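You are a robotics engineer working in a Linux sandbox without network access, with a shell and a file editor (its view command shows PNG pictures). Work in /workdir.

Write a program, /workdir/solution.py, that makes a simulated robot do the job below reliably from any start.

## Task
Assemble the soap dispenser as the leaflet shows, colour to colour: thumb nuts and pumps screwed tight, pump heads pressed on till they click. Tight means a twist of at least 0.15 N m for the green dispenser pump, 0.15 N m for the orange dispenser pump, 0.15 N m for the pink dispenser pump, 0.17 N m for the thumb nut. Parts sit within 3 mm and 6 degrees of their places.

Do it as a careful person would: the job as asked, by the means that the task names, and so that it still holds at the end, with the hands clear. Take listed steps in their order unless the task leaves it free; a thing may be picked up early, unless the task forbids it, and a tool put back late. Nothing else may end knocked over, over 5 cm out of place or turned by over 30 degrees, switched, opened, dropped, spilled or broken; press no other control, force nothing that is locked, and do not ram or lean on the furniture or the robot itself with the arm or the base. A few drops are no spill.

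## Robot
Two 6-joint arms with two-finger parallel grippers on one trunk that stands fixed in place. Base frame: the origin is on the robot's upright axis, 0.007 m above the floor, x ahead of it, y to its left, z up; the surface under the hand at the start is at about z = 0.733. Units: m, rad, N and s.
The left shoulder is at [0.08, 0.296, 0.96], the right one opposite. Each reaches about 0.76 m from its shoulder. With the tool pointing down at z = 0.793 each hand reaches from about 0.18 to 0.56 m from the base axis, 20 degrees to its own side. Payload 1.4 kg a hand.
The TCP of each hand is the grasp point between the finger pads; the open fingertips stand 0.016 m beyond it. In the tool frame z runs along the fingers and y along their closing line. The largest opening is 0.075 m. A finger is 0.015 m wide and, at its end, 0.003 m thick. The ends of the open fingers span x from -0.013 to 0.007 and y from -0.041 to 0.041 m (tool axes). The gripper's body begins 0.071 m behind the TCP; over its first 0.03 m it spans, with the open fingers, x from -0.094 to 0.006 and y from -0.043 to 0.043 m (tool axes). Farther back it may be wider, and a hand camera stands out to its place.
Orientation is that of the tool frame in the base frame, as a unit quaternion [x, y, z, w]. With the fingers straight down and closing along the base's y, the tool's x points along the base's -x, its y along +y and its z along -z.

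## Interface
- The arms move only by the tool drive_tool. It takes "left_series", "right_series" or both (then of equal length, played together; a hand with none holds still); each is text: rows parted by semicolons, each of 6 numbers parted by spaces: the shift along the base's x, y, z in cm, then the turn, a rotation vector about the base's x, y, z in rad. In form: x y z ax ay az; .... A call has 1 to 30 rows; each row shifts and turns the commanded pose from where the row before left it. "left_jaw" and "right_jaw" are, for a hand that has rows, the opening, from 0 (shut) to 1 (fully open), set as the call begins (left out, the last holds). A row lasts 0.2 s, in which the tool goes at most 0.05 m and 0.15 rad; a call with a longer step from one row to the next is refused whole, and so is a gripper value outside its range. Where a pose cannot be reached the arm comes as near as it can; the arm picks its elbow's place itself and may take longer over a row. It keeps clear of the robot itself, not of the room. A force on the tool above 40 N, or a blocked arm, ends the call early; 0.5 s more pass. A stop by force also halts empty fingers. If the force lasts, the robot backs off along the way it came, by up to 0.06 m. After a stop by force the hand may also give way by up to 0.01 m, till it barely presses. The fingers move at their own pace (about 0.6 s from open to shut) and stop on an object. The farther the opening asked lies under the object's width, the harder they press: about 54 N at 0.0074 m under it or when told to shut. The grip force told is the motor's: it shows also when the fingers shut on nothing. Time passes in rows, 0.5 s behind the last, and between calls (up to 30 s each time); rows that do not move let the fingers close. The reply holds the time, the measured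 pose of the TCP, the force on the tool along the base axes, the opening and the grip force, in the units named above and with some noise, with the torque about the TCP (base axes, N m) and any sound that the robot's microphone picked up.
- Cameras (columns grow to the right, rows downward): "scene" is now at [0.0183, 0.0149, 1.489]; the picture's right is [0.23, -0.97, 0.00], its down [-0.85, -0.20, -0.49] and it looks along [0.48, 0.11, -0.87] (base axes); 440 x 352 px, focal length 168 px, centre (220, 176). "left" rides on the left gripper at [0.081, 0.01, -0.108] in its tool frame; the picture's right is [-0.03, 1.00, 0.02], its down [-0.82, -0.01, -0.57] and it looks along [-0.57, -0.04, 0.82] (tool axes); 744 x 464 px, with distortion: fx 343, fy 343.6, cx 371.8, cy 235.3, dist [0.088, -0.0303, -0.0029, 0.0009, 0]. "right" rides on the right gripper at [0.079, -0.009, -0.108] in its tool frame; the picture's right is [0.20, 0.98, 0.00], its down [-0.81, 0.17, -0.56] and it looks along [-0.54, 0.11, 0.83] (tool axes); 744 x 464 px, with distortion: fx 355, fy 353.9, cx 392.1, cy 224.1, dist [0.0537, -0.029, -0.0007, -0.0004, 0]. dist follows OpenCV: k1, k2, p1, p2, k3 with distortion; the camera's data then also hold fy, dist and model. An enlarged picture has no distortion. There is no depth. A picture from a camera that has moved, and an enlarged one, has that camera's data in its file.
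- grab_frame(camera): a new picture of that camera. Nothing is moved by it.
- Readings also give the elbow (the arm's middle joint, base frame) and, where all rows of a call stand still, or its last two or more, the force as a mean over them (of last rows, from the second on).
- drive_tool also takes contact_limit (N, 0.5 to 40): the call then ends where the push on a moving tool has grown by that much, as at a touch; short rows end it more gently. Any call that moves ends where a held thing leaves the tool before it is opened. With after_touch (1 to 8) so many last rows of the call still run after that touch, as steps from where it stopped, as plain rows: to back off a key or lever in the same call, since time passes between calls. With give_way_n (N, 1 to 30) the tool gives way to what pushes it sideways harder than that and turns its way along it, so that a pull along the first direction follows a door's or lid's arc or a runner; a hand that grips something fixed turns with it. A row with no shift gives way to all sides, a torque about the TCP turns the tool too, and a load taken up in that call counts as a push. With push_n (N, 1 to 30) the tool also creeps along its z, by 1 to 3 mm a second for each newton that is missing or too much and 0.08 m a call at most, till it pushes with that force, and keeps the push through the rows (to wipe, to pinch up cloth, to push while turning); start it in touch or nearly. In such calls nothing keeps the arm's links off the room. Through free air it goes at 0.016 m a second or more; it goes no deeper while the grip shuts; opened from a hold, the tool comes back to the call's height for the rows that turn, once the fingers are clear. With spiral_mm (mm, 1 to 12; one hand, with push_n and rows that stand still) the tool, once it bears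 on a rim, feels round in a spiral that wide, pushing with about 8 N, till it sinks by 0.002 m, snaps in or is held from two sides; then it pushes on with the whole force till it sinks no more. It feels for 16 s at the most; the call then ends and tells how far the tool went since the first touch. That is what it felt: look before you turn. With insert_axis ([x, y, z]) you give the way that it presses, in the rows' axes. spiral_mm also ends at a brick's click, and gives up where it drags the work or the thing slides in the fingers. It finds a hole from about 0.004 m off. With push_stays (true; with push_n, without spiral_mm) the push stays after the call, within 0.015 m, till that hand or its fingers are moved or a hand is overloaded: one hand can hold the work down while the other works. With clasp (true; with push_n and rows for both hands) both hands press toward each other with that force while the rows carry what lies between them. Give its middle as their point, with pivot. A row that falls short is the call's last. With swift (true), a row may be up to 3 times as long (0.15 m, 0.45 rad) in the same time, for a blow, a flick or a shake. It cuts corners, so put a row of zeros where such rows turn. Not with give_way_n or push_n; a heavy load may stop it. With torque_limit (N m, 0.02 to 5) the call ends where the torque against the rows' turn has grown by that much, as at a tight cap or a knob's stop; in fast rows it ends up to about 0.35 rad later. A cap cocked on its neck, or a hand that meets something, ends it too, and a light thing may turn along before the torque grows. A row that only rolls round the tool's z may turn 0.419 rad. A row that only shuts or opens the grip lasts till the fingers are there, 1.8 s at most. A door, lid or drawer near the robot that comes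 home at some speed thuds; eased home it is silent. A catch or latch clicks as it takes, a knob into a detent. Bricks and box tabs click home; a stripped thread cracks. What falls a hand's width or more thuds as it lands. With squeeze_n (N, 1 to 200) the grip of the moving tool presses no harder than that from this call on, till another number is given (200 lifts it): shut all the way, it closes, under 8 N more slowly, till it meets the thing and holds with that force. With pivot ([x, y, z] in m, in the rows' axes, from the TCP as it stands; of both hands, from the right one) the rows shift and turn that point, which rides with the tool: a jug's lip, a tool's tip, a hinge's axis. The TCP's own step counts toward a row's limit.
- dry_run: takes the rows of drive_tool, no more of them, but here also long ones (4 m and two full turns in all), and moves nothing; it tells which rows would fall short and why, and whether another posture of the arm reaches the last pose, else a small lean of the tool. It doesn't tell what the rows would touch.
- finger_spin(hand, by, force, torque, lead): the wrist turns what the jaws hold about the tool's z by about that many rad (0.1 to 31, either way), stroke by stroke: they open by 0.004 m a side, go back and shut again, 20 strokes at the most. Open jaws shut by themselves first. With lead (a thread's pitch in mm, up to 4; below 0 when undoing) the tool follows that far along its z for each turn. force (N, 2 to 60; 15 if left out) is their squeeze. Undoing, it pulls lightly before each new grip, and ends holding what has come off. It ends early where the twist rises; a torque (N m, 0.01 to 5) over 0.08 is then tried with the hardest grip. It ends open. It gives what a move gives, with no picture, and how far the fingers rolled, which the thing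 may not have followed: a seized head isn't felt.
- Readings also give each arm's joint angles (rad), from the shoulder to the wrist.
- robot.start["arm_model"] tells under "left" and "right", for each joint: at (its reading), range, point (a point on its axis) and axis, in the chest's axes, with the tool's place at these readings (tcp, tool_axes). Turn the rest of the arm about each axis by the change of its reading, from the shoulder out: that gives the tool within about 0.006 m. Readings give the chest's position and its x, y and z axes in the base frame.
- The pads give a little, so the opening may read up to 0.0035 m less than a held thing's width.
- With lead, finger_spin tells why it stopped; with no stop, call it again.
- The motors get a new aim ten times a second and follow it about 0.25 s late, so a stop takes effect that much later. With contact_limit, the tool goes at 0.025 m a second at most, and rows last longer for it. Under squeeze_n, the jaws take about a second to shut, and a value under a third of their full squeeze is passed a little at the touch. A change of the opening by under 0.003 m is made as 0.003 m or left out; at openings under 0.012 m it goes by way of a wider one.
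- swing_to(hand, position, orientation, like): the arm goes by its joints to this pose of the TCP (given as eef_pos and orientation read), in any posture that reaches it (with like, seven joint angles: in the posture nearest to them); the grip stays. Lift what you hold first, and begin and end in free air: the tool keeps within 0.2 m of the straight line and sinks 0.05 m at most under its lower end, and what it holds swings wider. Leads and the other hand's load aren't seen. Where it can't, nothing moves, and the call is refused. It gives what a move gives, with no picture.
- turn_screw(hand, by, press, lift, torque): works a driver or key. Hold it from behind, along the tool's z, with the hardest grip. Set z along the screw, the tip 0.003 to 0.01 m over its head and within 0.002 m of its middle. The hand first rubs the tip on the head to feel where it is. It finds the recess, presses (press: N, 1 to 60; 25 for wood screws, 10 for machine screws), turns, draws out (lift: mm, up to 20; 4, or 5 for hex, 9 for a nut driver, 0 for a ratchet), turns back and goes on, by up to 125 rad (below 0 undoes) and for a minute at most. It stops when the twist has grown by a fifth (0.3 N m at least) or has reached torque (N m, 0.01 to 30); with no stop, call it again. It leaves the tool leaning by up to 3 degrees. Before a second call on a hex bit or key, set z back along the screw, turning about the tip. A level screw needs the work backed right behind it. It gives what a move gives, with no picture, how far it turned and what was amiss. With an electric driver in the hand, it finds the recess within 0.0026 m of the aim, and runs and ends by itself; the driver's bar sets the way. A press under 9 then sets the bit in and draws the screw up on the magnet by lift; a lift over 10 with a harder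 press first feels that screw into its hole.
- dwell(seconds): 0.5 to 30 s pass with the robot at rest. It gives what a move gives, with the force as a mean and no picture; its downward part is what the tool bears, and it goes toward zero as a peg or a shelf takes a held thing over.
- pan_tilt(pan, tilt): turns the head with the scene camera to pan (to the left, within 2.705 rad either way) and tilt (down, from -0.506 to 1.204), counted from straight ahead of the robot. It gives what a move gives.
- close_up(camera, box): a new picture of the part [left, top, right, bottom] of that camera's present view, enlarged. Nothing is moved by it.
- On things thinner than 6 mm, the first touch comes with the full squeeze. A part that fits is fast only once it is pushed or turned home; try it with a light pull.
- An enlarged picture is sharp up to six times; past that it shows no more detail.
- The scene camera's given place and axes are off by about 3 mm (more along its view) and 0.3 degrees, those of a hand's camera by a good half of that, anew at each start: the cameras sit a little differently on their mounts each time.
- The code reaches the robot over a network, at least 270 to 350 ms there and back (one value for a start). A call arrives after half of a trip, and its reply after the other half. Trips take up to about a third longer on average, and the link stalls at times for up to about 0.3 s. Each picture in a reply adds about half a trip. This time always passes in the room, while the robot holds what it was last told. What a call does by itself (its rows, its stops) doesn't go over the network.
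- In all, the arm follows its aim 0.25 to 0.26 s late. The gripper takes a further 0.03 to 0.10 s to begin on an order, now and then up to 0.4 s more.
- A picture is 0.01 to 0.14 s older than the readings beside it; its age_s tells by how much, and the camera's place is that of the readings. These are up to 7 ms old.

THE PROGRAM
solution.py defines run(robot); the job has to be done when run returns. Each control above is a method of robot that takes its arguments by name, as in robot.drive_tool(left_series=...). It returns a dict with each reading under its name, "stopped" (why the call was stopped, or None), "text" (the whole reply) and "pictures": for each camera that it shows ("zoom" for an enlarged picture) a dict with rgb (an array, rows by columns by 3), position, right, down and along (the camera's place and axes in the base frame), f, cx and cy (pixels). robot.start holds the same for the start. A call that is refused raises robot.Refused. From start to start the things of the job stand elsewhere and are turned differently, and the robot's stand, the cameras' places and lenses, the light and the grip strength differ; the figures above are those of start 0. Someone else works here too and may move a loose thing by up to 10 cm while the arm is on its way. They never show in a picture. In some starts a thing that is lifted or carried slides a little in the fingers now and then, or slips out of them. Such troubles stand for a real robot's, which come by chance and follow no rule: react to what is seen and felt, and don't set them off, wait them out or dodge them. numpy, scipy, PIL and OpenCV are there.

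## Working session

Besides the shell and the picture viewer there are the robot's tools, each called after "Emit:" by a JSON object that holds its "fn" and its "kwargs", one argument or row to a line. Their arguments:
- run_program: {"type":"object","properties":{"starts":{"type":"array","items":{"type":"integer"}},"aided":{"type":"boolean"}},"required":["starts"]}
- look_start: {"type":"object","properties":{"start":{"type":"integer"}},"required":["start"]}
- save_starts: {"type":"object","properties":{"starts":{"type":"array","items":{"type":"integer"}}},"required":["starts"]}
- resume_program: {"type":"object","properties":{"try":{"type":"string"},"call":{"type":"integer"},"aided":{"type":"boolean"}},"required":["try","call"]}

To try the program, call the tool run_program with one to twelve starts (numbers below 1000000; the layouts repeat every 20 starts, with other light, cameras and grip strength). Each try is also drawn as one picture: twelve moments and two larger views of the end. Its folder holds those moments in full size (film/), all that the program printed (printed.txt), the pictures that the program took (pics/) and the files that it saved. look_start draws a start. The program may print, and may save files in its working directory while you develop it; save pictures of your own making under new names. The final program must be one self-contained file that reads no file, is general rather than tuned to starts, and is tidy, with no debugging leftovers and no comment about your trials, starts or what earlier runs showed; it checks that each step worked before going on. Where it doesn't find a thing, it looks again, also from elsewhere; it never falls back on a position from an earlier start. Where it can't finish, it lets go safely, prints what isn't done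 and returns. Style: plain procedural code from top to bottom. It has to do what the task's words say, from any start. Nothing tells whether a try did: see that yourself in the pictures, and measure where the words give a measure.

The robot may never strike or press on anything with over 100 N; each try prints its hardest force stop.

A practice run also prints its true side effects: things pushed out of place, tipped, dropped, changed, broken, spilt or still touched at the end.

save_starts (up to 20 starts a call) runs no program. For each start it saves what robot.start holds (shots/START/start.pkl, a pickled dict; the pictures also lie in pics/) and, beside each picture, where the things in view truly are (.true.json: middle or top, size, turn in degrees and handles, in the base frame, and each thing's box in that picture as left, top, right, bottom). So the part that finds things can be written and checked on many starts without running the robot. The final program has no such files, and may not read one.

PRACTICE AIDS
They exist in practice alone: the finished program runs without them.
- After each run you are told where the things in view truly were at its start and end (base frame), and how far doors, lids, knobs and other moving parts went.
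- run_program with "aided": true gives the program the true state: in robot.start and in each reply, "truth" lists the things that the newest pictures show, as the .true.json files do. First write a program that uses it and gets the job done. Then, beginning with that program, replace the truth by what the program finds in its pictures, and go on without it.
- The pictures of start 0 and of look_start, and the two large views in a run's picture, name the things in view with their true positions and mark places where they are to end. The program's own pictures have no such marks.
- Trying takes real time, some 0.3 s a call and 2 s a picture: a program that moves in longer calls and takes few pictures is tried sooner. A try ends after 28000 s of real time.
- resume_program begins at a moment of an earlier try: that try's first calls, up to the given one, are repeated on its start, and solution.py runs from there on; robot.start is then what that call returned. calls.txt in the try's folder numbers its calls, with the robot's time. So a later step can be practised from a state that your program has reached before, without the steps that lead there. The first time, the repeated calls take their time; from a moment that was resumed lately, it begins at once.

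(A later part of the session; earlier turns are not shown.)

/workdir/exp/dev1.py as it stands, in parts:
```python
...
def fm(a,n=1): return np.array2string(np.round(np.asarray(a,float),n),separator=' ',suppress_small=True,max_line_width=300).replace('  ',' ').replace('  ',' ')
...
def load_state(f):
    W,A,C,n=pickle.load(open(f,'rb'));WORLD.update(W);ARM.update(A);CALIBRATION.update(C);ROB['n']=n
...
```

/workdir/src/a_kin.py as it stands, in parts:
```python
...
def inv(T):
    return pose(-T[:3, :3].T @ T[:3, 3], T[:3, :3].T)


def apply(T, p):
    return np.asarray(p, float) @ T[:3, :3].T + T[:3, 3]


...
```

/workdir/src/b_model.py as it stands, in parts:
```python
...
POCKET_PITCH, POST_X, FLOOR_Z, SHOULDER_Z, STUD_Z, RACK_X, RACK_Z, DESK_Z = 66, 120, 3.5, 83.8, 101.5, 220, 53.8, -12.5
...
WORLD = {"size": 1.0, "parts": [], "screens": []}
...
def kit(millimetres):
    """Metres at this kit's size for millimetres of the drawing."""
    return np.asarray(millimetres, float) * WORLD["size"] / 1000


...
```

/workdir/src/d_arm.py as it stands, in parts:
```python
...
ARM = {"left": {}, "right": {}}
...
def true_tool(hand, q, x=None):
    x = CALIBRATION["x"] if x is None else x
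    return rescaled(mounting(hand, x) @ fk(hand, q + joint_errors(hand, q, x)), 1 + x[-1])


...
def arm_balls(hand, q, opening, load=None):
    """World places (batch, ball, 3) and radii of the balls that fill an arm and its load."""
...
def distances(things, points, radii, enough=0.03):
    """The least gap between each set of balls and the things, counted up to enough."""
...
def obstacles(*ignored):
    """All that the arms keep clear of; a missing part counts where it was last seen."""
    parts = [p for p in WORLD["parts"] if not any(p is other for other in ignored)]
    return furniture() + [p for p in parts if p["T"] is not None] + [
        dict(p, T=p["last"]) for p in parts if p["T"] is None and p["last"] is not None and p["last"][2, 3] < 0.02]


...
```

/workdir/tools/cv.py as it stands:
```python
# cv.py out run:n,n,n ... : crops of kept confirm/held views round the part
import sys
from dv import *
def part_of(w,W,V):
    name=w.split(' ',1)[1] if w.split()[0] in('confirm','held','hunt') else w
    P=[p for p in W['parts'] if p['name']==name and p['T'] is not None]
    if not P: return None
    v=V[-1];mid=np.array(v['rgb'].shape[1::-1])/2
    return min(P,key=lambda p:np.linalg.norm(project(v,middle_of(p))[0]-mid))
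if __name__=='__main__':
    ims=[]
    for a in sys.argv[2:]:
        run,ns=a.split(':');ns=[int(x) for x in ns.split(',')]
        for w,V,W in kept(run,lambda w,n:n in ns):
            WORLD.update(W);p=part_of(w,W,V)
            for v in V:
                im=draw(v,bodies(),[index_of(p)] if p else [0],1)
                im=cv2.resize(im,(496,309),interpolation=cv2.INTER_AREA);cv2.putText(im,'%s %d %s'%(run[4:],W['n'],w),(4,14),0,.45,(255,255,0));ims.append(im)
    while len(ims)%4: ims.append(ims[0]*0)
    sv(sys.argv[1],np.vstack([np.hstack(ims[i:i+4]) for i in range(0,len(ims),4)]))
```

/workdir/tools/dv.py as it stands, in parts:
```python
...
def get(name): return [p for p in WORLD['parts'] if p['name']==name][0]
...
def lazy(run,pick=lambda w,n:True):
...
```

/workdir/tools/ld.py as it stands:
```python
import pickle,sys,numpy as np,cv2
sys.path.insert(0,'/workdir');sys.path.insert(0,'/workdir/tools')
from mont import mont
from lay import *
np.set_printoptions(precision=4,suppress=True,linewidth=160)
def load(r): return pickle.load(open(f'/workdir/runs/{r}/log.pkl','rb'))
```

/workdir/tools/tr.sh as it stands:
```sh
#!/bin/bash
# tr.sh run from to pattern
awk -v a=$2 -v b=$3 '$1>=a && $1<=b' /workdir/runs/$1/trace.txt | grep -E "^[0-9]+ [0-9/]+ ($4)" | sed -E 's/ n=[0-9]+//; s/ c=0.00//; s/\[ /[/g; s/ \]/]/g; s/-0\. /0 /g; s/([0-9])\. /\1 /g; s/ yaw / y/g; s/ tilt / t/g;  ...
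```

View /tmp/a.png

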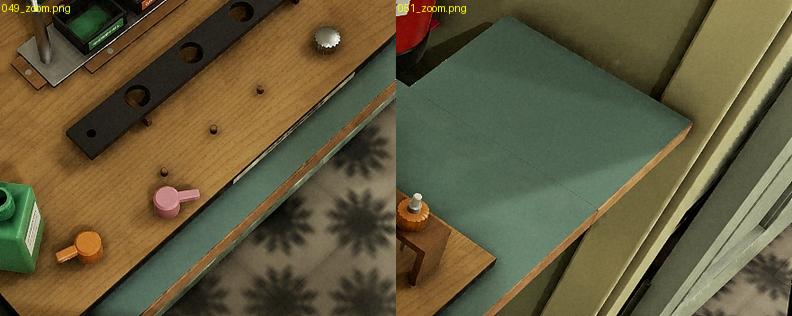

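```bash
cd /workdir/tools; cat > /tmp/q.py <<E
from dv import *
load_state('/workdir/runs/019_start109/state_cal.pkl')
for w,V,W in lazy('019_start109',lambda w,n:n==56): WORLD.update(W)
L=pickle.load(open('/workdir/runs/019_start109/log.pkl','rb'))
things=obstacles()
for h,a,q,w,c in L:
    if 130<c<150:
        pts,r=arm_balls(h,q[None],.04)
        D=np.array([distances([t],pts[0][:,None],r[:,None]) for t in things])
        o=np.dstack(np.unravel_index(np.argsort(D,axis=None),D.shape))[0]
        seen=[];s=''
        for i,j in o:
            if i not in seen and len(seen)<3: seen.append(i);s+=' | %s ball %d %s %.1f'%(things[i].get('name',i),j,fm(pts[0,j]*1e3,0),D[i,j]*1e3)
        print(c,fm(true_tool(h,q)[:3,3]*1e3,0),fm(WORLD['base'][:3,:3]@w[:3],0),fm(WORLD['base'][:3,:3]@w[3:],2),s)
print(fm(true_tool(h,q),2),len(r))
E
PYTHONPATH=. python3 /tmp/q.py; python3 cv.py /tmp/a.png 019_start109:53,56
```

```text
Traceback (most recent call last):
  File "/tmp/q.py", line 1, in <module>
    from dv import *
  File "/workdir/tools/dv.py", line 1, in <module>
    from ld import *
  File "/workdir/tools/ld.py", line 1, in <module>
    import pickle,sys,numpy as np,cv2
ModuleNotFoundError: No module named 'cv2'
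```

View /tmp/a.png

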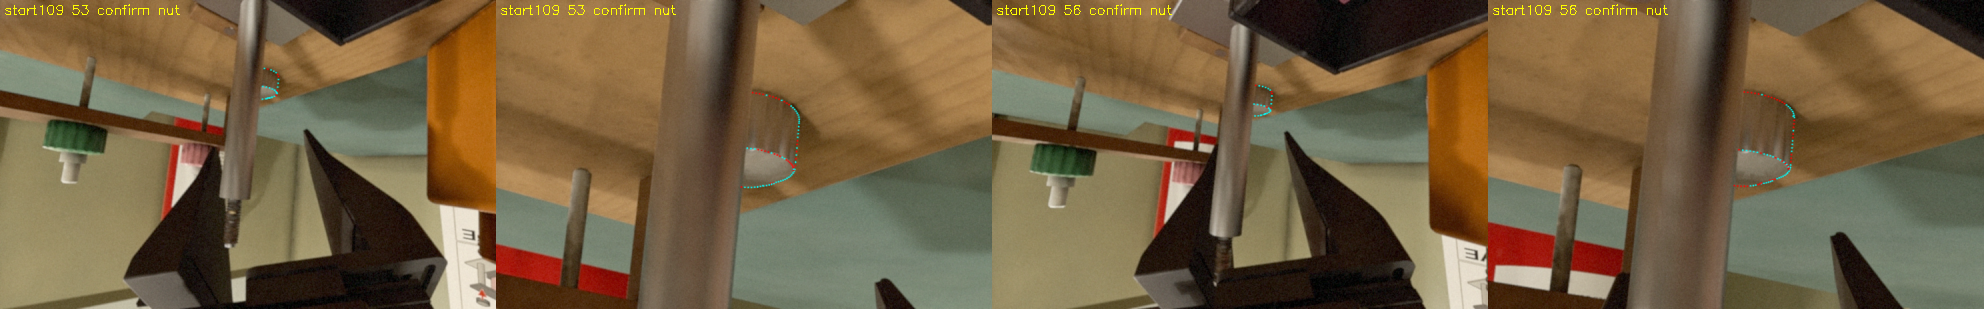

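```bash
cd /workdir/tools; cat >> /tmp/q.py <<E
for h,a,q,w,c in L:
    if 130<c<150: print(c,'stud in tool',fm(apply(inv(true_tool(h,q)),kit([POST_X,0,STUD_Z]))*1e3,0),'F tool',fm(true_tool(h,q)[:3,:3].T@WORLD['base'][:3,:3]@w[:3],0))
print(fm(ARM['left']['mount'],3))
E
cp /tmp/q.py q_.py; python3 q_.py
```

```text
131.2 [144. 37. 64.] [-1. -1. 1.] [-0.07 0.04 -0.02]  | 0 ball 63 [134. -2. 111.] 3.7 | orange bottle ball 31 [91. 46. 93.] 23.8 | nut ball 73 [118. -7. 123.] 30.0
134.6 [149. 42. 51.] [-13. -4. 7.] [-0.15 -0.34 -0.2 ]  | 0 ball 73 [124. -1. 111.] -2.9 | orange bottle ball 31 [97. 51. 81.] 19.6 | nut ball 3 [143. 59. 33.] 26.4
138.6 [171. 54. 57.] [-13. -4. 9.] [-0.13 -0.09 -0.28]  | 0 ball 33 [194. 45. 55.] 1.2 | pink pump ball 34 [193. 43. 53.] 12.9 | orange bottle ball 31 [117. 64. 86.] 24.4
139.7 [175. 55. 59.] [-5. 0. 8.] [-0.24 0.04 -0.26]  | 0 ball 35 [196. 42. 52.] -1.4 | pink pump ball 35 [196. 42. 52.] 10.4 | orange bottle ball 31 [121. 66. 87.] 26.8
140.8 [179. 56. 58.] [-8. -3. 13.] [-0.21 0.21 -0.2 ]  | 0 ball 35 [201. 43. 52.] -2.6 | pink pump ball 39 [198. 41. 55.] 7.5 | orange bottle ball 75 [112. 56. 98.] 28.9
142.0 [178. 52. 60.] [0. 1. 8.] [-0.33 0.15 -0.31]  | 0 ball 35 [200. 39. 53.] -0.8 | pink pump ball 35 [200. 39. 53.] 5.3 | nut ball 3 [174. 70. 41.] 29.1
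143.1 [176. 53. 59.] [-3. -0. 9.] [-0.23 0.14 -0.19]  | 0 ball 35 [198. 40. 52.] -1.9 | pink pump ball 35 [198. 40. 52.] 7.6 | nut ball 3 [171. 71. 40.] 28.7
144.2 [179. 55. 57.] [-10. -2. 16.] [-0.46 0.22 -0.35]  | 0 ball 35 [201. 43. 51.] -3.1 | pink pump ball 39 [198. 41. 54.] 6.8 | nut ball 3 [174. 73. 39.] 28.7
145.7 [179. 55. 60.] [-1. -0. 9.] [-0.31 0.1 -0.17]  | 0 ball 35 [201. 42. 54.] -0.6 | pink pump ball 39 [198. 40. 57.] 6.5 | nut ball 85 [ 75. -13. 96.] 30.0
146.8 [178. 52. 58.] [-2. 0. 12.] [-0.4 0.32 -0.25]  | 0 ball 35 [199. 39. 52.] -2.5 | pink pump ball 35 [199. 39. 52.] 5.7 | nut ball 3 [173. 70. 39.] 27.4
148.0 [178. 53. 56.] [-9. -2. 15.] [-0.61 0.34 -0.45]  | 0 ball 35 [200. 41. 50.] -4.2 | pink pump ball 39 [197. 39. 53.] 6.5 | nut ball 3 [173. 71. 38.] 26.6
149.4 [171. 53. 60.] [-13. -2. 5.] [-0.13 -0.24 -0.29]  | 0 ball 34 [194. 42. 55.] 1.6 | pink pump ball 35 [193. 40. 53.] 11.5 | orange bottle ball 31 [118. 63. 88.] 26.0
[[-0.69 -0.65 0.32 0.06]
 [-0.6 0.76 0.25 -0.48]
 [-0.41 -0.02 -0.91 0.33]
 [ 0. 0. 0. 1. ]] 97
131.2 stud in tool [ 6. -18. -54.] F tool [ 0. -0. -2.]
134.6 stud in tool [ 2. -22. -68.] F tool [ 2. 4. -15.]
138.6 stud in tool [ 20. -17. -83.] F tool [ 0. 3. -16.]
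139.7 stud in tool [ 22. -16. -85.] F tool [-4. 1. -8.]
140.8 stud in tool [ 22. -15. -89.] F tool [ -5. -1. -15.]
142.0 stud in tool [ 21. -12. -86.] F tool [-7. -2. -5.]
143.1 stud in tool [ 21. -14. -86.] F tool [-5. -1. -8.]
144.2 stud in tool [ 21. -13. -90.] F tool [ -8. 0. -17.]
145.7 stud in tool [ 22. -13. -88.] F tool [-6. -2. -6.]
146.8 stud in tool [ 19. -12. -87.] F tool [-9. -2. -8.]
148.0 stud in tool [ 18. -13. -89.] F tool [ -7. 0. -16.]
149.4 stud in tool [ 21. -15. -81.] F tool [ 2. 5. -13.]
[[-0.192 -0.81 -0.554 0.079]
 [ 0.981 -0.176 -0.083 0.008]
 [-0.03 -0.56 0.828 -0.106]
 [ 0.  0.  0.  1. ]]
```

```bash
cd /workdir; for r in runs/01[1-9]* runs/020*; do [ -f $r/trace.txt ] && grep -E "left the tool|thud" $r/trace.txt | cut -c1-110 | sed "s|^|$(basename $r) |"; done | head -40; cat src/b_model.py | sed -n 60,132p
```

```text
013_start11 286 513/753 SAID stopped in row 17 (left hand): the held thing left the tool; the commanded pose is now the me
014_start0 443 650/1076 SAID heard: thud
014_start16 92 156/150 SAID stopped in row 5 (left hand): the held thing left the tool; the commanded pose is now the meas
014_start16 129 208/195 SAID stopped in row 5 (right hand): the held thing left the tool; the commanded pose is now the me
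014_start16 224 332/388 SAID heard: thud | stopped in row 4 (left hand): the held thing left the tool; the commanded pose 
019_start102 58 132/131 SAID stopped in row 6 (left hand): the held thing left the tool; the commanded pose is now the meas
019_start102 60 134/132 TROUBLE nut stopped in row 6 (left hand): the held thing left the tool; the commanded pose is now t
019_start111 134 232/245 SAID stopped in row 6 (left hand): the held thing left the tool; the commanded pose is now the mea
019_start111 136 235/246 TROUBLE bar stopped in row 6 (left hand): the held thing left the tool; the commanded pose is now 
020_start107 121 310/726 SAID heard: thud
                       rod(WHITE, 0, 0, (15.1, 22.3), 6.5), rod(WHITE, 0, 0, (22.3, 33.8), 4, 0.5)])
    return solids([rod(paint, 0, 0, (0, 18.8), 11), rod(paint, 0, 0, (20.6, 21), 9),
                   box(paint, span(0, 4), (-28, -6), (12.9, 19.7), 1.8), rod(paint, 0, 0, (0, 12), 5.2, kind=HOLE)])


def new_part(kind, paint):
    shape = part_shape(kind, paint)
    solid = shape[shape[:, 0] != HOLE]
    outline = np.concatenate([contour(solid, np.full(3, side), 0.002)[0] for side in (1.0, -1.0)])
    return {"kind": kind, "paint": paint, "name": (COLOURS.get(paint, "") + " " + kind).strip(), "shape": shape,
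            "outline": outline, "middle": shape[0, 2:5], "radius": np.linalg.norm(outline - shape[0, 2:5], axis=1).max(),
            "T": None, "last": None, "ruled_out": [], "sure": False, "landmark": False, "fitted": False, "done": False}


def middle_of(part):
    return apply(part["T"], part["middle"])


def resting_poses(part):
    """The ways in which a part can lie on a level top with its middle over the origin, the upright one first."""
    side, flipped = rot([np.pi / 2, 0, 0]), rot([np.pi, 0, 0])
    attitudes = {"bottle": [np.eye(3), side, side @ rot(UP * np.pi / 2)], "bar": [np.eye(3), side],
                 "nut": [np.eye(3), side, flipped], "pump": [side],
                 "head": [np.eye(3), side @ rot(UP * 1.3), side @ rot(UP * -1.3), flipped]}[part["kind"]]
    return [pose(-np.r_[(R @ part["middle"])[:2], (part["outline"] @ R[2]).min()], R) for R in attitudes]


def board_shape(order):
    """The desk, the board and all that is fixed to it; order gives the pockets' colours from the left."""
    rows = [box(WOOD, span(0, 288.8), (-203.9, 93.9), (DESK_Z, 0)), box(DESK, (-560, 420), (-232, 220), (-30, DESK_Z)),
            box(STEEL, span(0, 134.6), span(0, 28), (0, FLOOR_Z)), box(BROWN, (200, 240), (-169.7, 60), (45.8, RACK_Z)),
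            box(BROWN, (200, 240), (-169.7, -162.1), (0, 45.8)), box(BROWN, (200, 240), (52.4, 60), (0, 45.8))]
    for s in (-1, 1):
        rows += [rod(CHROME, s * POST_X, 0, (FLOOR_Z, SHOULDER_Z), 6), rod(CHROME, s * POST_X, 0, (SHOULDER_Z, STUD_Z), 2.8),
                 box(BROWN, span(0, 99.7), (s * 28, s * 40.4), (0, FLOOR_Z)),
                 box(BROWN, (s * 134.6, s * 147.3), span(0, 19.9), (0, FLOOR_Z)),
                 box(BROWN, span(s * 97, 2.6), (-116.6, -73.1), (0, 11.7))]
        rows += [rod(STEEL, s * x, y, (FLOOR_Z, 3.8), 2.9) for x, y in ((72, 34.5), (72, -34.5), (141.7, 0))]
    for i, colour in zip((-1, 0, 1), order):
        x = i * POCKET_PITCH
        rows += [box(colour, span(x, 19), span(0, 15), (FLOOR_Z, 3.7)), box(colour, span(x, 21.1), (-22.9, -22.6), (7.3, 20)),
                 rod(BROWN, 60 * i - 60, -159.8, (0, 6.9), 3.1)]
        for s in (-1, 1):
            rows += [box(BLACK, span(x, 26.6), (s * 22.6, s * 20), (FLOOR_Z, 23.4)),
                     box(BLACK, (x + s * 26.6, x + s * 24), span(0, 22.6), (FLOOR_Z, 23.4))]
    return solids(rows)


def bodies():
    return [WORLD["board"]] + [p for p in WORLD["parts"] if p["T"] is not None]


def index_of(part):
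    return next(i for i, b in enumerate(bodies()) if b is part)


def parts_of(kind):
    return [p for p in WORLD["parts"] if p["kind"] == kind]


def rack_seats():
    return [pose(kit([RACK_X, y, RACK_Z])) for y in RACK_HOLES]


def seats_of(part):
    """The free places in which a part may end."""
    if part["paint"] in COLOURS:
        across = [(WORLD["order"].index(part["paint"]) - 1) * POCKET_PITCH]
    else:
        across = [-POST_X, POST_X] if part["kind"] == "nut" else [0]
    height = {"bottle": FLOOR_Z, "bar": SHOULDER_Z, "nut": BAR_TOP, "pump": PUMP_Z, "head": HEAD_Z}[part["kind"]]
    taken = [p["T"][0, 3] for p in parts_of(part["kind"]) if p["fitted"] and p is not part]
    return [pose(kit([x, 0, height])) for x in across if all(abs(kit(x) - t) > 0.02 for t in taken)]
```

```bash
cd /workdir; for r in 101 102 105 114; do echo == $r; grep -E "^[0-9]+ [0-9/]+ (stroke [123]|seen (nut|[a-z]+ pump))" runs/019_start$r/trace.txt | grep -A1 "stroke" | grep -v '^--' | sed -E 's/^([0-9]+) [0-9/]+/\1/; s/stroke ([0-9]) ([-0-9.]+) ([-0-9.]+) .*(Mz [-0-9.]+) TRUE \[ ?[-0-9.]+ +[-0-9.]+ +([-0-9.]+) ?\] yaw ([-0-9]+).*/s\1 \2 \3 \4 z\5 y\6;/; s/^[0-9]+ seen ([a-z ]+) n=.* at \[ ?[-0-9.]+ +[-0-9.]+ +([-0-9.]+) ?\].*TRUE \[ ?[-0-9.]+ +[-0-9.]+ +([-0-9.]+) ?\].*/\1 est \2 true \3#/' | tr '\n' ' ' | tr '#' '\n' | sed -E 's/ [0-9]+ s/ s/g' | cut -c1-250; done
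```

```text
== 101
327 s1 162.75 2048.22 Mz -0.15 z97. y-133; s2 12.42 2060.64 Mz -0.02 z97. y-132; s3 13.57 2074.21 Mz -0.04 z97. y-132; nut est 99.3 true 97.
 s1 65.07 2051.03 Mz -0.02 z97. y-131; s2 3.79 2054.82 Mz -0.06 z97. y-131; s3 2.06 2056.88 Mz -0.01 z97. y163; nut est 98.3 true 97.
 s1 112.8 788.41 Mz -0.10 z85. y88; s2 6.46 794.87 Mz 0.00 z85. y82; s3 7.69 802.56 Mz 0.00 z85. y81; orange pump est 85. true 85.
 s1 124.89 799.78 Mz -0.20 z85. y69; s2 3.77 803.55 Mz 0.02 z85. y69; s3 4.8 808.36 Mz -0.04 z85. y69; green pump est 84.6 true 85.
 s1 76.87 794.66 Mz -0.16 z85. y14; s2 1.08 795.73 Mz -0.07 z85. y13; s3 1.3 797.03 Mz -0.03 z85. y13; pink pump est 84.5 true 85.
 
== 102
306 s1 51.33 2360.89 Mz -0.10 z102. y8; s2 1.4 2362.28 Mz 0.04 z102. y8; s3 0.38 2362.66 Mz 0.04 z102. y6; nut est 105. true 102.
 s1 72.85 2354.01 Mz -0.13 z102. y61; s2 1.51 2355.53 Mz 0.01 z102. y-13; s3 1.76 2357.29 Mz -0.05 z102. y-14; nut est 104.1 true 102.
 s1 83.81 862.86 Mz -0.06 z89. y173; s2 0.96 863.83 Mz 0.02 z89. y172; s3 1.25 865.07 Mz -0.06 z89. y171; green pump est 90.1 true 89.
 s1 62.11 870.88 Mz -0.08 z89. y43; s2 1.16 872.04 Mz -0.08 z89. y42; s3 1.13 873.17 Mz -0.01 z89. y41; pink pump est 89.5 true 89.
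 s1 54.65 864.35 Mz -0.13 z89. y137; s2 5.96 870.31 Mz -0.36 z89. y131; s3 1.57 871.89 Mz -0.01 z89. y129; orange pump est 89.6 true 89.
 
== 105
373 s1 21.34 2537.31 Mz -0.07 z99.2 y122; s2 1.85 2539.16 Mz -0.02 z99.2 y100; s3 1.51 2540.67 Mz 0.04 z99.2 y100; nut est 100.7 true 99.2
 s1 30.58 2545.81 Mz -0.03 z99.2 y-91; s2 3.23 2549.03 Mz 0.00 z99.2 y-91; s3 10.8 2559.83 Mz -0.04 z99.2 y-93; nut est 100.8 true 99.2
 s1 156.05 785.42 Mz -0.07 z86.3 y-65; s2 5.15 790.57 Mz 0.05 z86.3 y-66; s3 6.31 796.88 Mz 0.05 z86.3 y-66; green pump est 87.6 true 86.3
 s1 113.8 788.86 Mz -0.07 z86.3 y-161; s2 0.77 789.63 Mz 0.09 z86.3 y-162; s3 0.54 790.17 Mz 0.09 z86.3 y-162; pink pump est 86.2 true 86.3
 s1 120.32 779.77 Mz -0.07 z86.3 y-28; s2 0.53 780.3 Mz -0.06 z86.3 y-29; s3 0.08 780.38 Mz -0.04 z86.3 y-29; orange pump est 86.2 true 86.3
 
== 114
474 s1 145.57 2238.19 Mz -0.07 z95.2 y-118; s2 3.31 2241.5 Mz 0.10 z95.2 y-118; s3 1.54 2243.04 Mz 0.03 z95.2 y91; nut est 97.5 true 95.2
 s1 66.81 2271.15 Mz -0.04 z95.2 y124; s2 5.71 2276.87 Mz -0.01 z95.2 y124; s1 4.18 2314.38 Mz -0.07 z95.2 y-63; s2 31.27 2345.65 Mz -0.01 z94.2 y-91; s3 3.95 2349.6 Mz 0.13 z94.2 y-91; nut est 96.7 true 94.2
 s1 3.74 812.04 Mz -0.06 z83.2 y77; s2 1.06 813.1 Mz 0.04 z83.2 y75; s3 1.35 814.45 Mz -0.04 z83.2 y74; orange pump est 83. true 83.2
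 s1 185.01 813.23 Mz -0.06 z83.2 y175; s2 5.61 818.84 Mz 0.01 z83.2 y174; s3 5.64 824.48 Mz -0.03 z83.2 y174; green pump est 83.4 true 83.2
 s1 102.63 817.5 Mz -0.04 z83.2 y-177; s2 1.55 819.05 Mz -0.04 z83.2 y-178; s3 18.7 837.75 Mz -0.01 z83.2 y177; pink pump est 83.3 true 83.2
 
```

```bash
cd /workdir; grep -E "^[0-9]+ [0-9/]+ (stroke|SAID|grip|settle)" runs/019_start114/trace.txt | grep -B14 -A12 "2276.87" | sed -E 's/^([0-9]+) [0-9/]+/\1/; s/; the commanded.*//' | cut -c1-200; tail -5 runs/019_start114/printed.txt | cut -c1-300
```

```text
653 stroke 0 105.08 1993.97 [-0.4 0.4 1.3][ 0.7 0. -0.5] [-0.1 -0.3 -0.1][ 0. -1. -0.6] Mz 0.12 TRUE [113.6 -1. 95.2] yaw -132 tilt 0
657 settle right 2 1.30
658 grip 21.8 22.56
659 stroke 0 105.15 2099.12 [ 0.1 0.1 -0.9][ 1.3 -0.2 -0.6] [-0.7 -0.5 -2.2][ 0.4 -1.4 -0.6] Mz 0.04 TRUE [114.2 -0.2 95.2] yaw -132 tilt 0
663 settle right 2 2.43
664 grip 21.4 22.56
665 stroke 0 105.23 2204.35 [-1.7 1.4 -0.2][ 1.1 -0.6 -0.7] [ 0.7 0.3 -1.7][-0.2 -0.8 -0.7] Mz 0.03 TRUE [114.2 -0.2 95.2] yaw 124 tilt 0
673 settle right 6 3.63
674 grip 21.6 22.56
675 SAID stopped in row 6 (right hand): the torque grew by the amount asked
677 stroke 1 66.81 2271.15 [-1.9 1.4 -0.2][ 1.4 -0.4 -0.9] [ 0.7 2.1 -1.4][ 0.5 -1.6 -0.9] Mz -0.04 TRUE [114.2 -0.2 95.2] yaw 124 tilt 0
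679 settle right 0 1.04
680 grip 21.3 22.56
681 SAID stopped in row 4 (right hand): the torque grew by the amount asked
683 stroke 2 5.71 2276.87 [ 0.3 0. -0.2][ 0.2 -0.2 0. ] [-0.1 -0.6 -0.3][ 0.9 0.2 -0. ] Mz -0.01 TRUE [114.2 -0.2 95.2] yaw 124 tilt 0
685 settle right 0 1.19
686 grip 21.3 22.56
687 stroke 0 33.33 2310.2 [-0.6 -0.2 -0.7][ 0.2 -0.1 -0. ] [-1. 0.8 -1. ][ 0.7 -0.2 -0. ] Mz 0.16 TRUE [114.2 -0.2 95.2] yaw 124 tilt 0
691 settle right 2 2.58
692 grip 21.3 22.56
693 SAID stopped in row 2 (right hand): the torque grew by the amount asked
695 stroke 1 4.18 2314.38 [-0. 1. -0.4][ 0.8 -0.2 -0.3] [-0.1 1.7 -0.4][ 0.9 0.1 -0.3] Mz -0.07 TRUE [114.2 -0.2 95.2] yaw -63 tilt 0
699 settle right 2 0.64
700 grip 21.3 22.56
701 SAID stopped in row 16 (right hand): the torque grew by the amount asked
703 stroke 2 31.27 2345.65 [-0. 0.8 0. ][-0.1 -0.2 0.1] [ 0.5 0.2 -1.2][ 0.4 -0.2 0.1] Mz -0.01 TRUE [113.6 -1. 94.2] yaw -91 tilt 0
706 settle right 1 0.57
Trouble with the orange head: no grasp takes it to its seat
Trouble with the orange head: no grasp takes it to its seat
Trouble with the orange head: no grasp takes it to its seat
Stopped: not every head could be fitted
Not done: orange head
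```

```bash
cd /workdir; cat tools/ed.py; sed -n 1,58p src/a_kin.py
```

```text
def sub(f,a,b):
    p='/workdir/'+(f if '/' in f else 'src/'+f);s=open(p).read()
    assert s.count(a)==1,(f,s.count(a),a[:70])
    open(p,'w').write(s.replace(a,b))
def redef(f,name,new):
    import re
    p='/workdir/'+(f if '/' in f else 'src/'+f);s=open(p).read()
    m=re.search(r'^def %s\(.*?(?=^\S|\Z)'%name,s,re.S|re.M);assert m,name
    open(p,'w').write((s[:m.start()]+(new.strip('\n')+'\n\n\n' if new else '')+s[m.end():]).rstrip('\n')+'\n')
import functools
import itertools

import cv2
import numpy as np
from scipy.spatial import ConvexHull
from scipy.spatial.transform import Rotation

HANDS = ("left", "right")
UP = np.array([0.0, 0.0, 1.0])


def require(condition, trouble):
    if not condition:
        raise RuntimeError(trouble)


# ---------------------------------------------------------------- geometry

def unit(v):
    v = np.asarray(v, float)
    return v / (np.linalg.norm(v, axis=-1, keepdims=True) + 1e-12)


def rot(v):
    return cv2.Rodrigues(np.asarray(v, float))[0]


def rotvec(R):
    return Rotation.from_matrix(R).as_rotvec()


def pose(p=(0, 0, 0), R=None):
    T = np.eye(4)
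    T[:3, 3] = p
    if R is not None:
        T[:3, :3] = R
    return T


def inv(T):
    return pose(-T[:3, :3].T @ T[:3, 3], T[:3, :3].T)


def apply(T, p):
    return np.asarray(p, float) @ T[:3, :3].T + T[:3, 3]


def spin(angle):
    return pose(R=rot(UP * angle))


def shifted(T, d):
    T = np.array(T)
    T[..., :3, 3] += d
    return T
```

```bash
cd /workdir; for r in 109 112; do grep -E "recognised nut" runs/019_start$r/trace.txt | grep -oE "TRUE.*" | awk '{print}' | uniq -c | head -20; echo; done; grep -n "DROPS\|RACK_\|WORK_AREA\|STUD_Z" src/b_model.py | head -8; tools/tr.sh 019_start118 0 2000 'recognised orange pump' 200 | head -5
```

```text
      2 TRUE [ 79.2 -163.3 7.9] yaw 174 tilt 0
      3 TRUE [171.6 45.5 7.9] yaw 18 tilt 0
      1 TRUE [ 79.2 -163.3 7.9] yaw 174 tilt 0
      3 TRUE [171.6 45.5 7.9] yaw 18 tilt 0
      1 TRUE [ 79.9 -162.7 7.9] yaw 174 tilt 0
      3 TRUE [171.6 45.5 7.9] yaw 18 tilt 0
      1 TRUE [ 79.9 -162.7 7.9] yaw 174 tilt 0
      1 TRUE [171.6 45.5 7.9] yaw 18 tilt 0
      1 TRUE [ 79.9 -162.7 7.9] yaw 174 tilt 0
      1 TRUE [171.6 45.5 7.9] yaw 18 tilt 0
      1 TRUE [ 79.9 -162.7 7.9] yaw 174 tilt 0
      1 TRUE [171.6 45.5 7.9] yaw 18 tilt 0
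      1 TRUE [ 79.9 -162.7 7.9] yaw 174 tilt 0
      1 TRUE [171.6 45.5 7.9] yaw 18 tilt 0
      1 TRUE [ 79.9 -162.7 7.9] yaw 174 tilt 0
      3 TRUE [171.6 45.5 7.9] yaw 18 tilt 0
      1 TRUE [ 79.9 -162.7 7.9] yaw 174 tilt 0
      3 TRUE [171.6 45.5 7.9] yaw 18 tilt 0
      1 TRUE [ 79.9 -162.7 7.9] yaw 174 tilt 0
      1 TRUE [171.6 45.5 7.9] yaw 18 tilt 0

      1 TRUE [ 119.3 -199.8 8. ] yaw 177 tilt 0
      3 TRUE [ 152.2 -170.5 8. ] yaw -168 tilt 0
      1 TRUE [ 119.3 -199.8 8. ] yaw 177 tilt 0
      3 TRUE [184.8 -97.7 8. ] yaw -161 tilt 0
      1 TRUE [ 119.3 -199.8 8. ] yaw 177 tilt 0
      1 TRUE [187. -97.3 8. ] yaw -160 tilt 0
      2 TRUE [ 119.3 -199.8 8. ] yaw 177 tilt 0
      2 TRUE [187. -97.3 8. ] yaw -160 tilt 0
      1 TRUE [132.3 -1.1 113.1] yaw -161 tilt 2
      3 TRUE [109.1 2.1 107.1] yaw -158 tilt 30
      1 TRUE [132.3 -1.1 113.1] yaw -161 tilt 2
      1 TRUE [109.1 2.1 107.1] yaw -158 tilt 30
      1 TRUE [132.3 -1.1 113.1] yaw -161 tilt 2
      1 TRUE [109.1 2.1 107.1] yaw -158 tilt 30
      4 TRUE [-123.1 0.8 102.1] yaw -73 tilt 0
      1 TRUE [132.3 -1.1 113.1] yaw -161 tilt 2
      1 TRUE [109.1 2.1 107.1] yaw -158 tilt 30
      1 TRUE [132.3 -1.1 113.1] yaw -161 tilt 2
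      1 TRUE [123.6 -3. 113.1] yaw -161 tilt 1
      4 TRUE [109.1 2.1 107.1] yaw -158 tilt 30

10:POCKET_PITCH, POST_X, FLOOR_Z, SHOULDER_Z, STUD_Z, RACK_X, RACK_Z, DESK_Z = 66, 120, 3.5, 83.8, 101.5, 220, 53.8, -12.5
12:RACK_HOLES = (-135, -55, 25)
15:DROPS = {"bottle": (20, 0), "bar": (18, 0), "nut": (10, 5.8), "pump": (10.5, 7.1), "head": (12.3, 9.8)}
19:WORK_AREA = np.array([[-0.43, -0.24], [0.38, 0.19]])
90:            box(STEEL, span(0, 134.6), span(0, 28), (0, FLOOR_Z)), box(BROWN, (200, 240), (-169.7, 60), (45.8, RACK_Z)),
93:        rows += [rod(CHROME, s * POST_X, 0, (FLOOR_Z, SHOULDER_Z), 6), rod(CHROME, s * POST_X, 0, (SHOULDER_Z, STUD_Z), 2.8),
121:    return [pose(kit([RACK_X, y, RACK_Z])) for y in RACK_HOLES]
11 recognised orange pump (18) 1.73 0.87 [201 -49.6 44.5] y0 t0.0 | 1.63 0.87 [228.6 -34.5 13.7] y119 t90.0 TRUE [200.9 -48.7 45.1] y0 t0
193 recognised orange pump (9) 1.67 0.86 [201.1 -49.6 44.5] y-0 t0.0 | 0.85 0.59 [230.4 -38.9 13.7] y128 t90.0 TRUE [200.9 -48.7 45.1] y0 t0
626 recognised orange pump (7) 1.65 0.81 [201.1 -49.5 44.5] y-0 t0.0 | 0.78 0.59 [230.4 -38.7 13.7] y128 t90.0 TRUE [200.9 -48.7 45.1] y0 t0
643 recognised orange pump (8) 1.67 0.93 [228.5 -34.3 13.7] y119 t90.0 | 1.65 0.83 [201.1 -49.5 44.5] y-0 t0.0 TRUE [200.9 -48.7 45.1] y0 t0
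651 recognised orange pump (8) 1.69 0.93 [228.5 -34.3 13.7] y119 t90.0 | 1.65 0.81 [201.1 -49.5 44.5] y-0 t0.0 TRUE [200.9 -48.7 45.1] y0 t0
```

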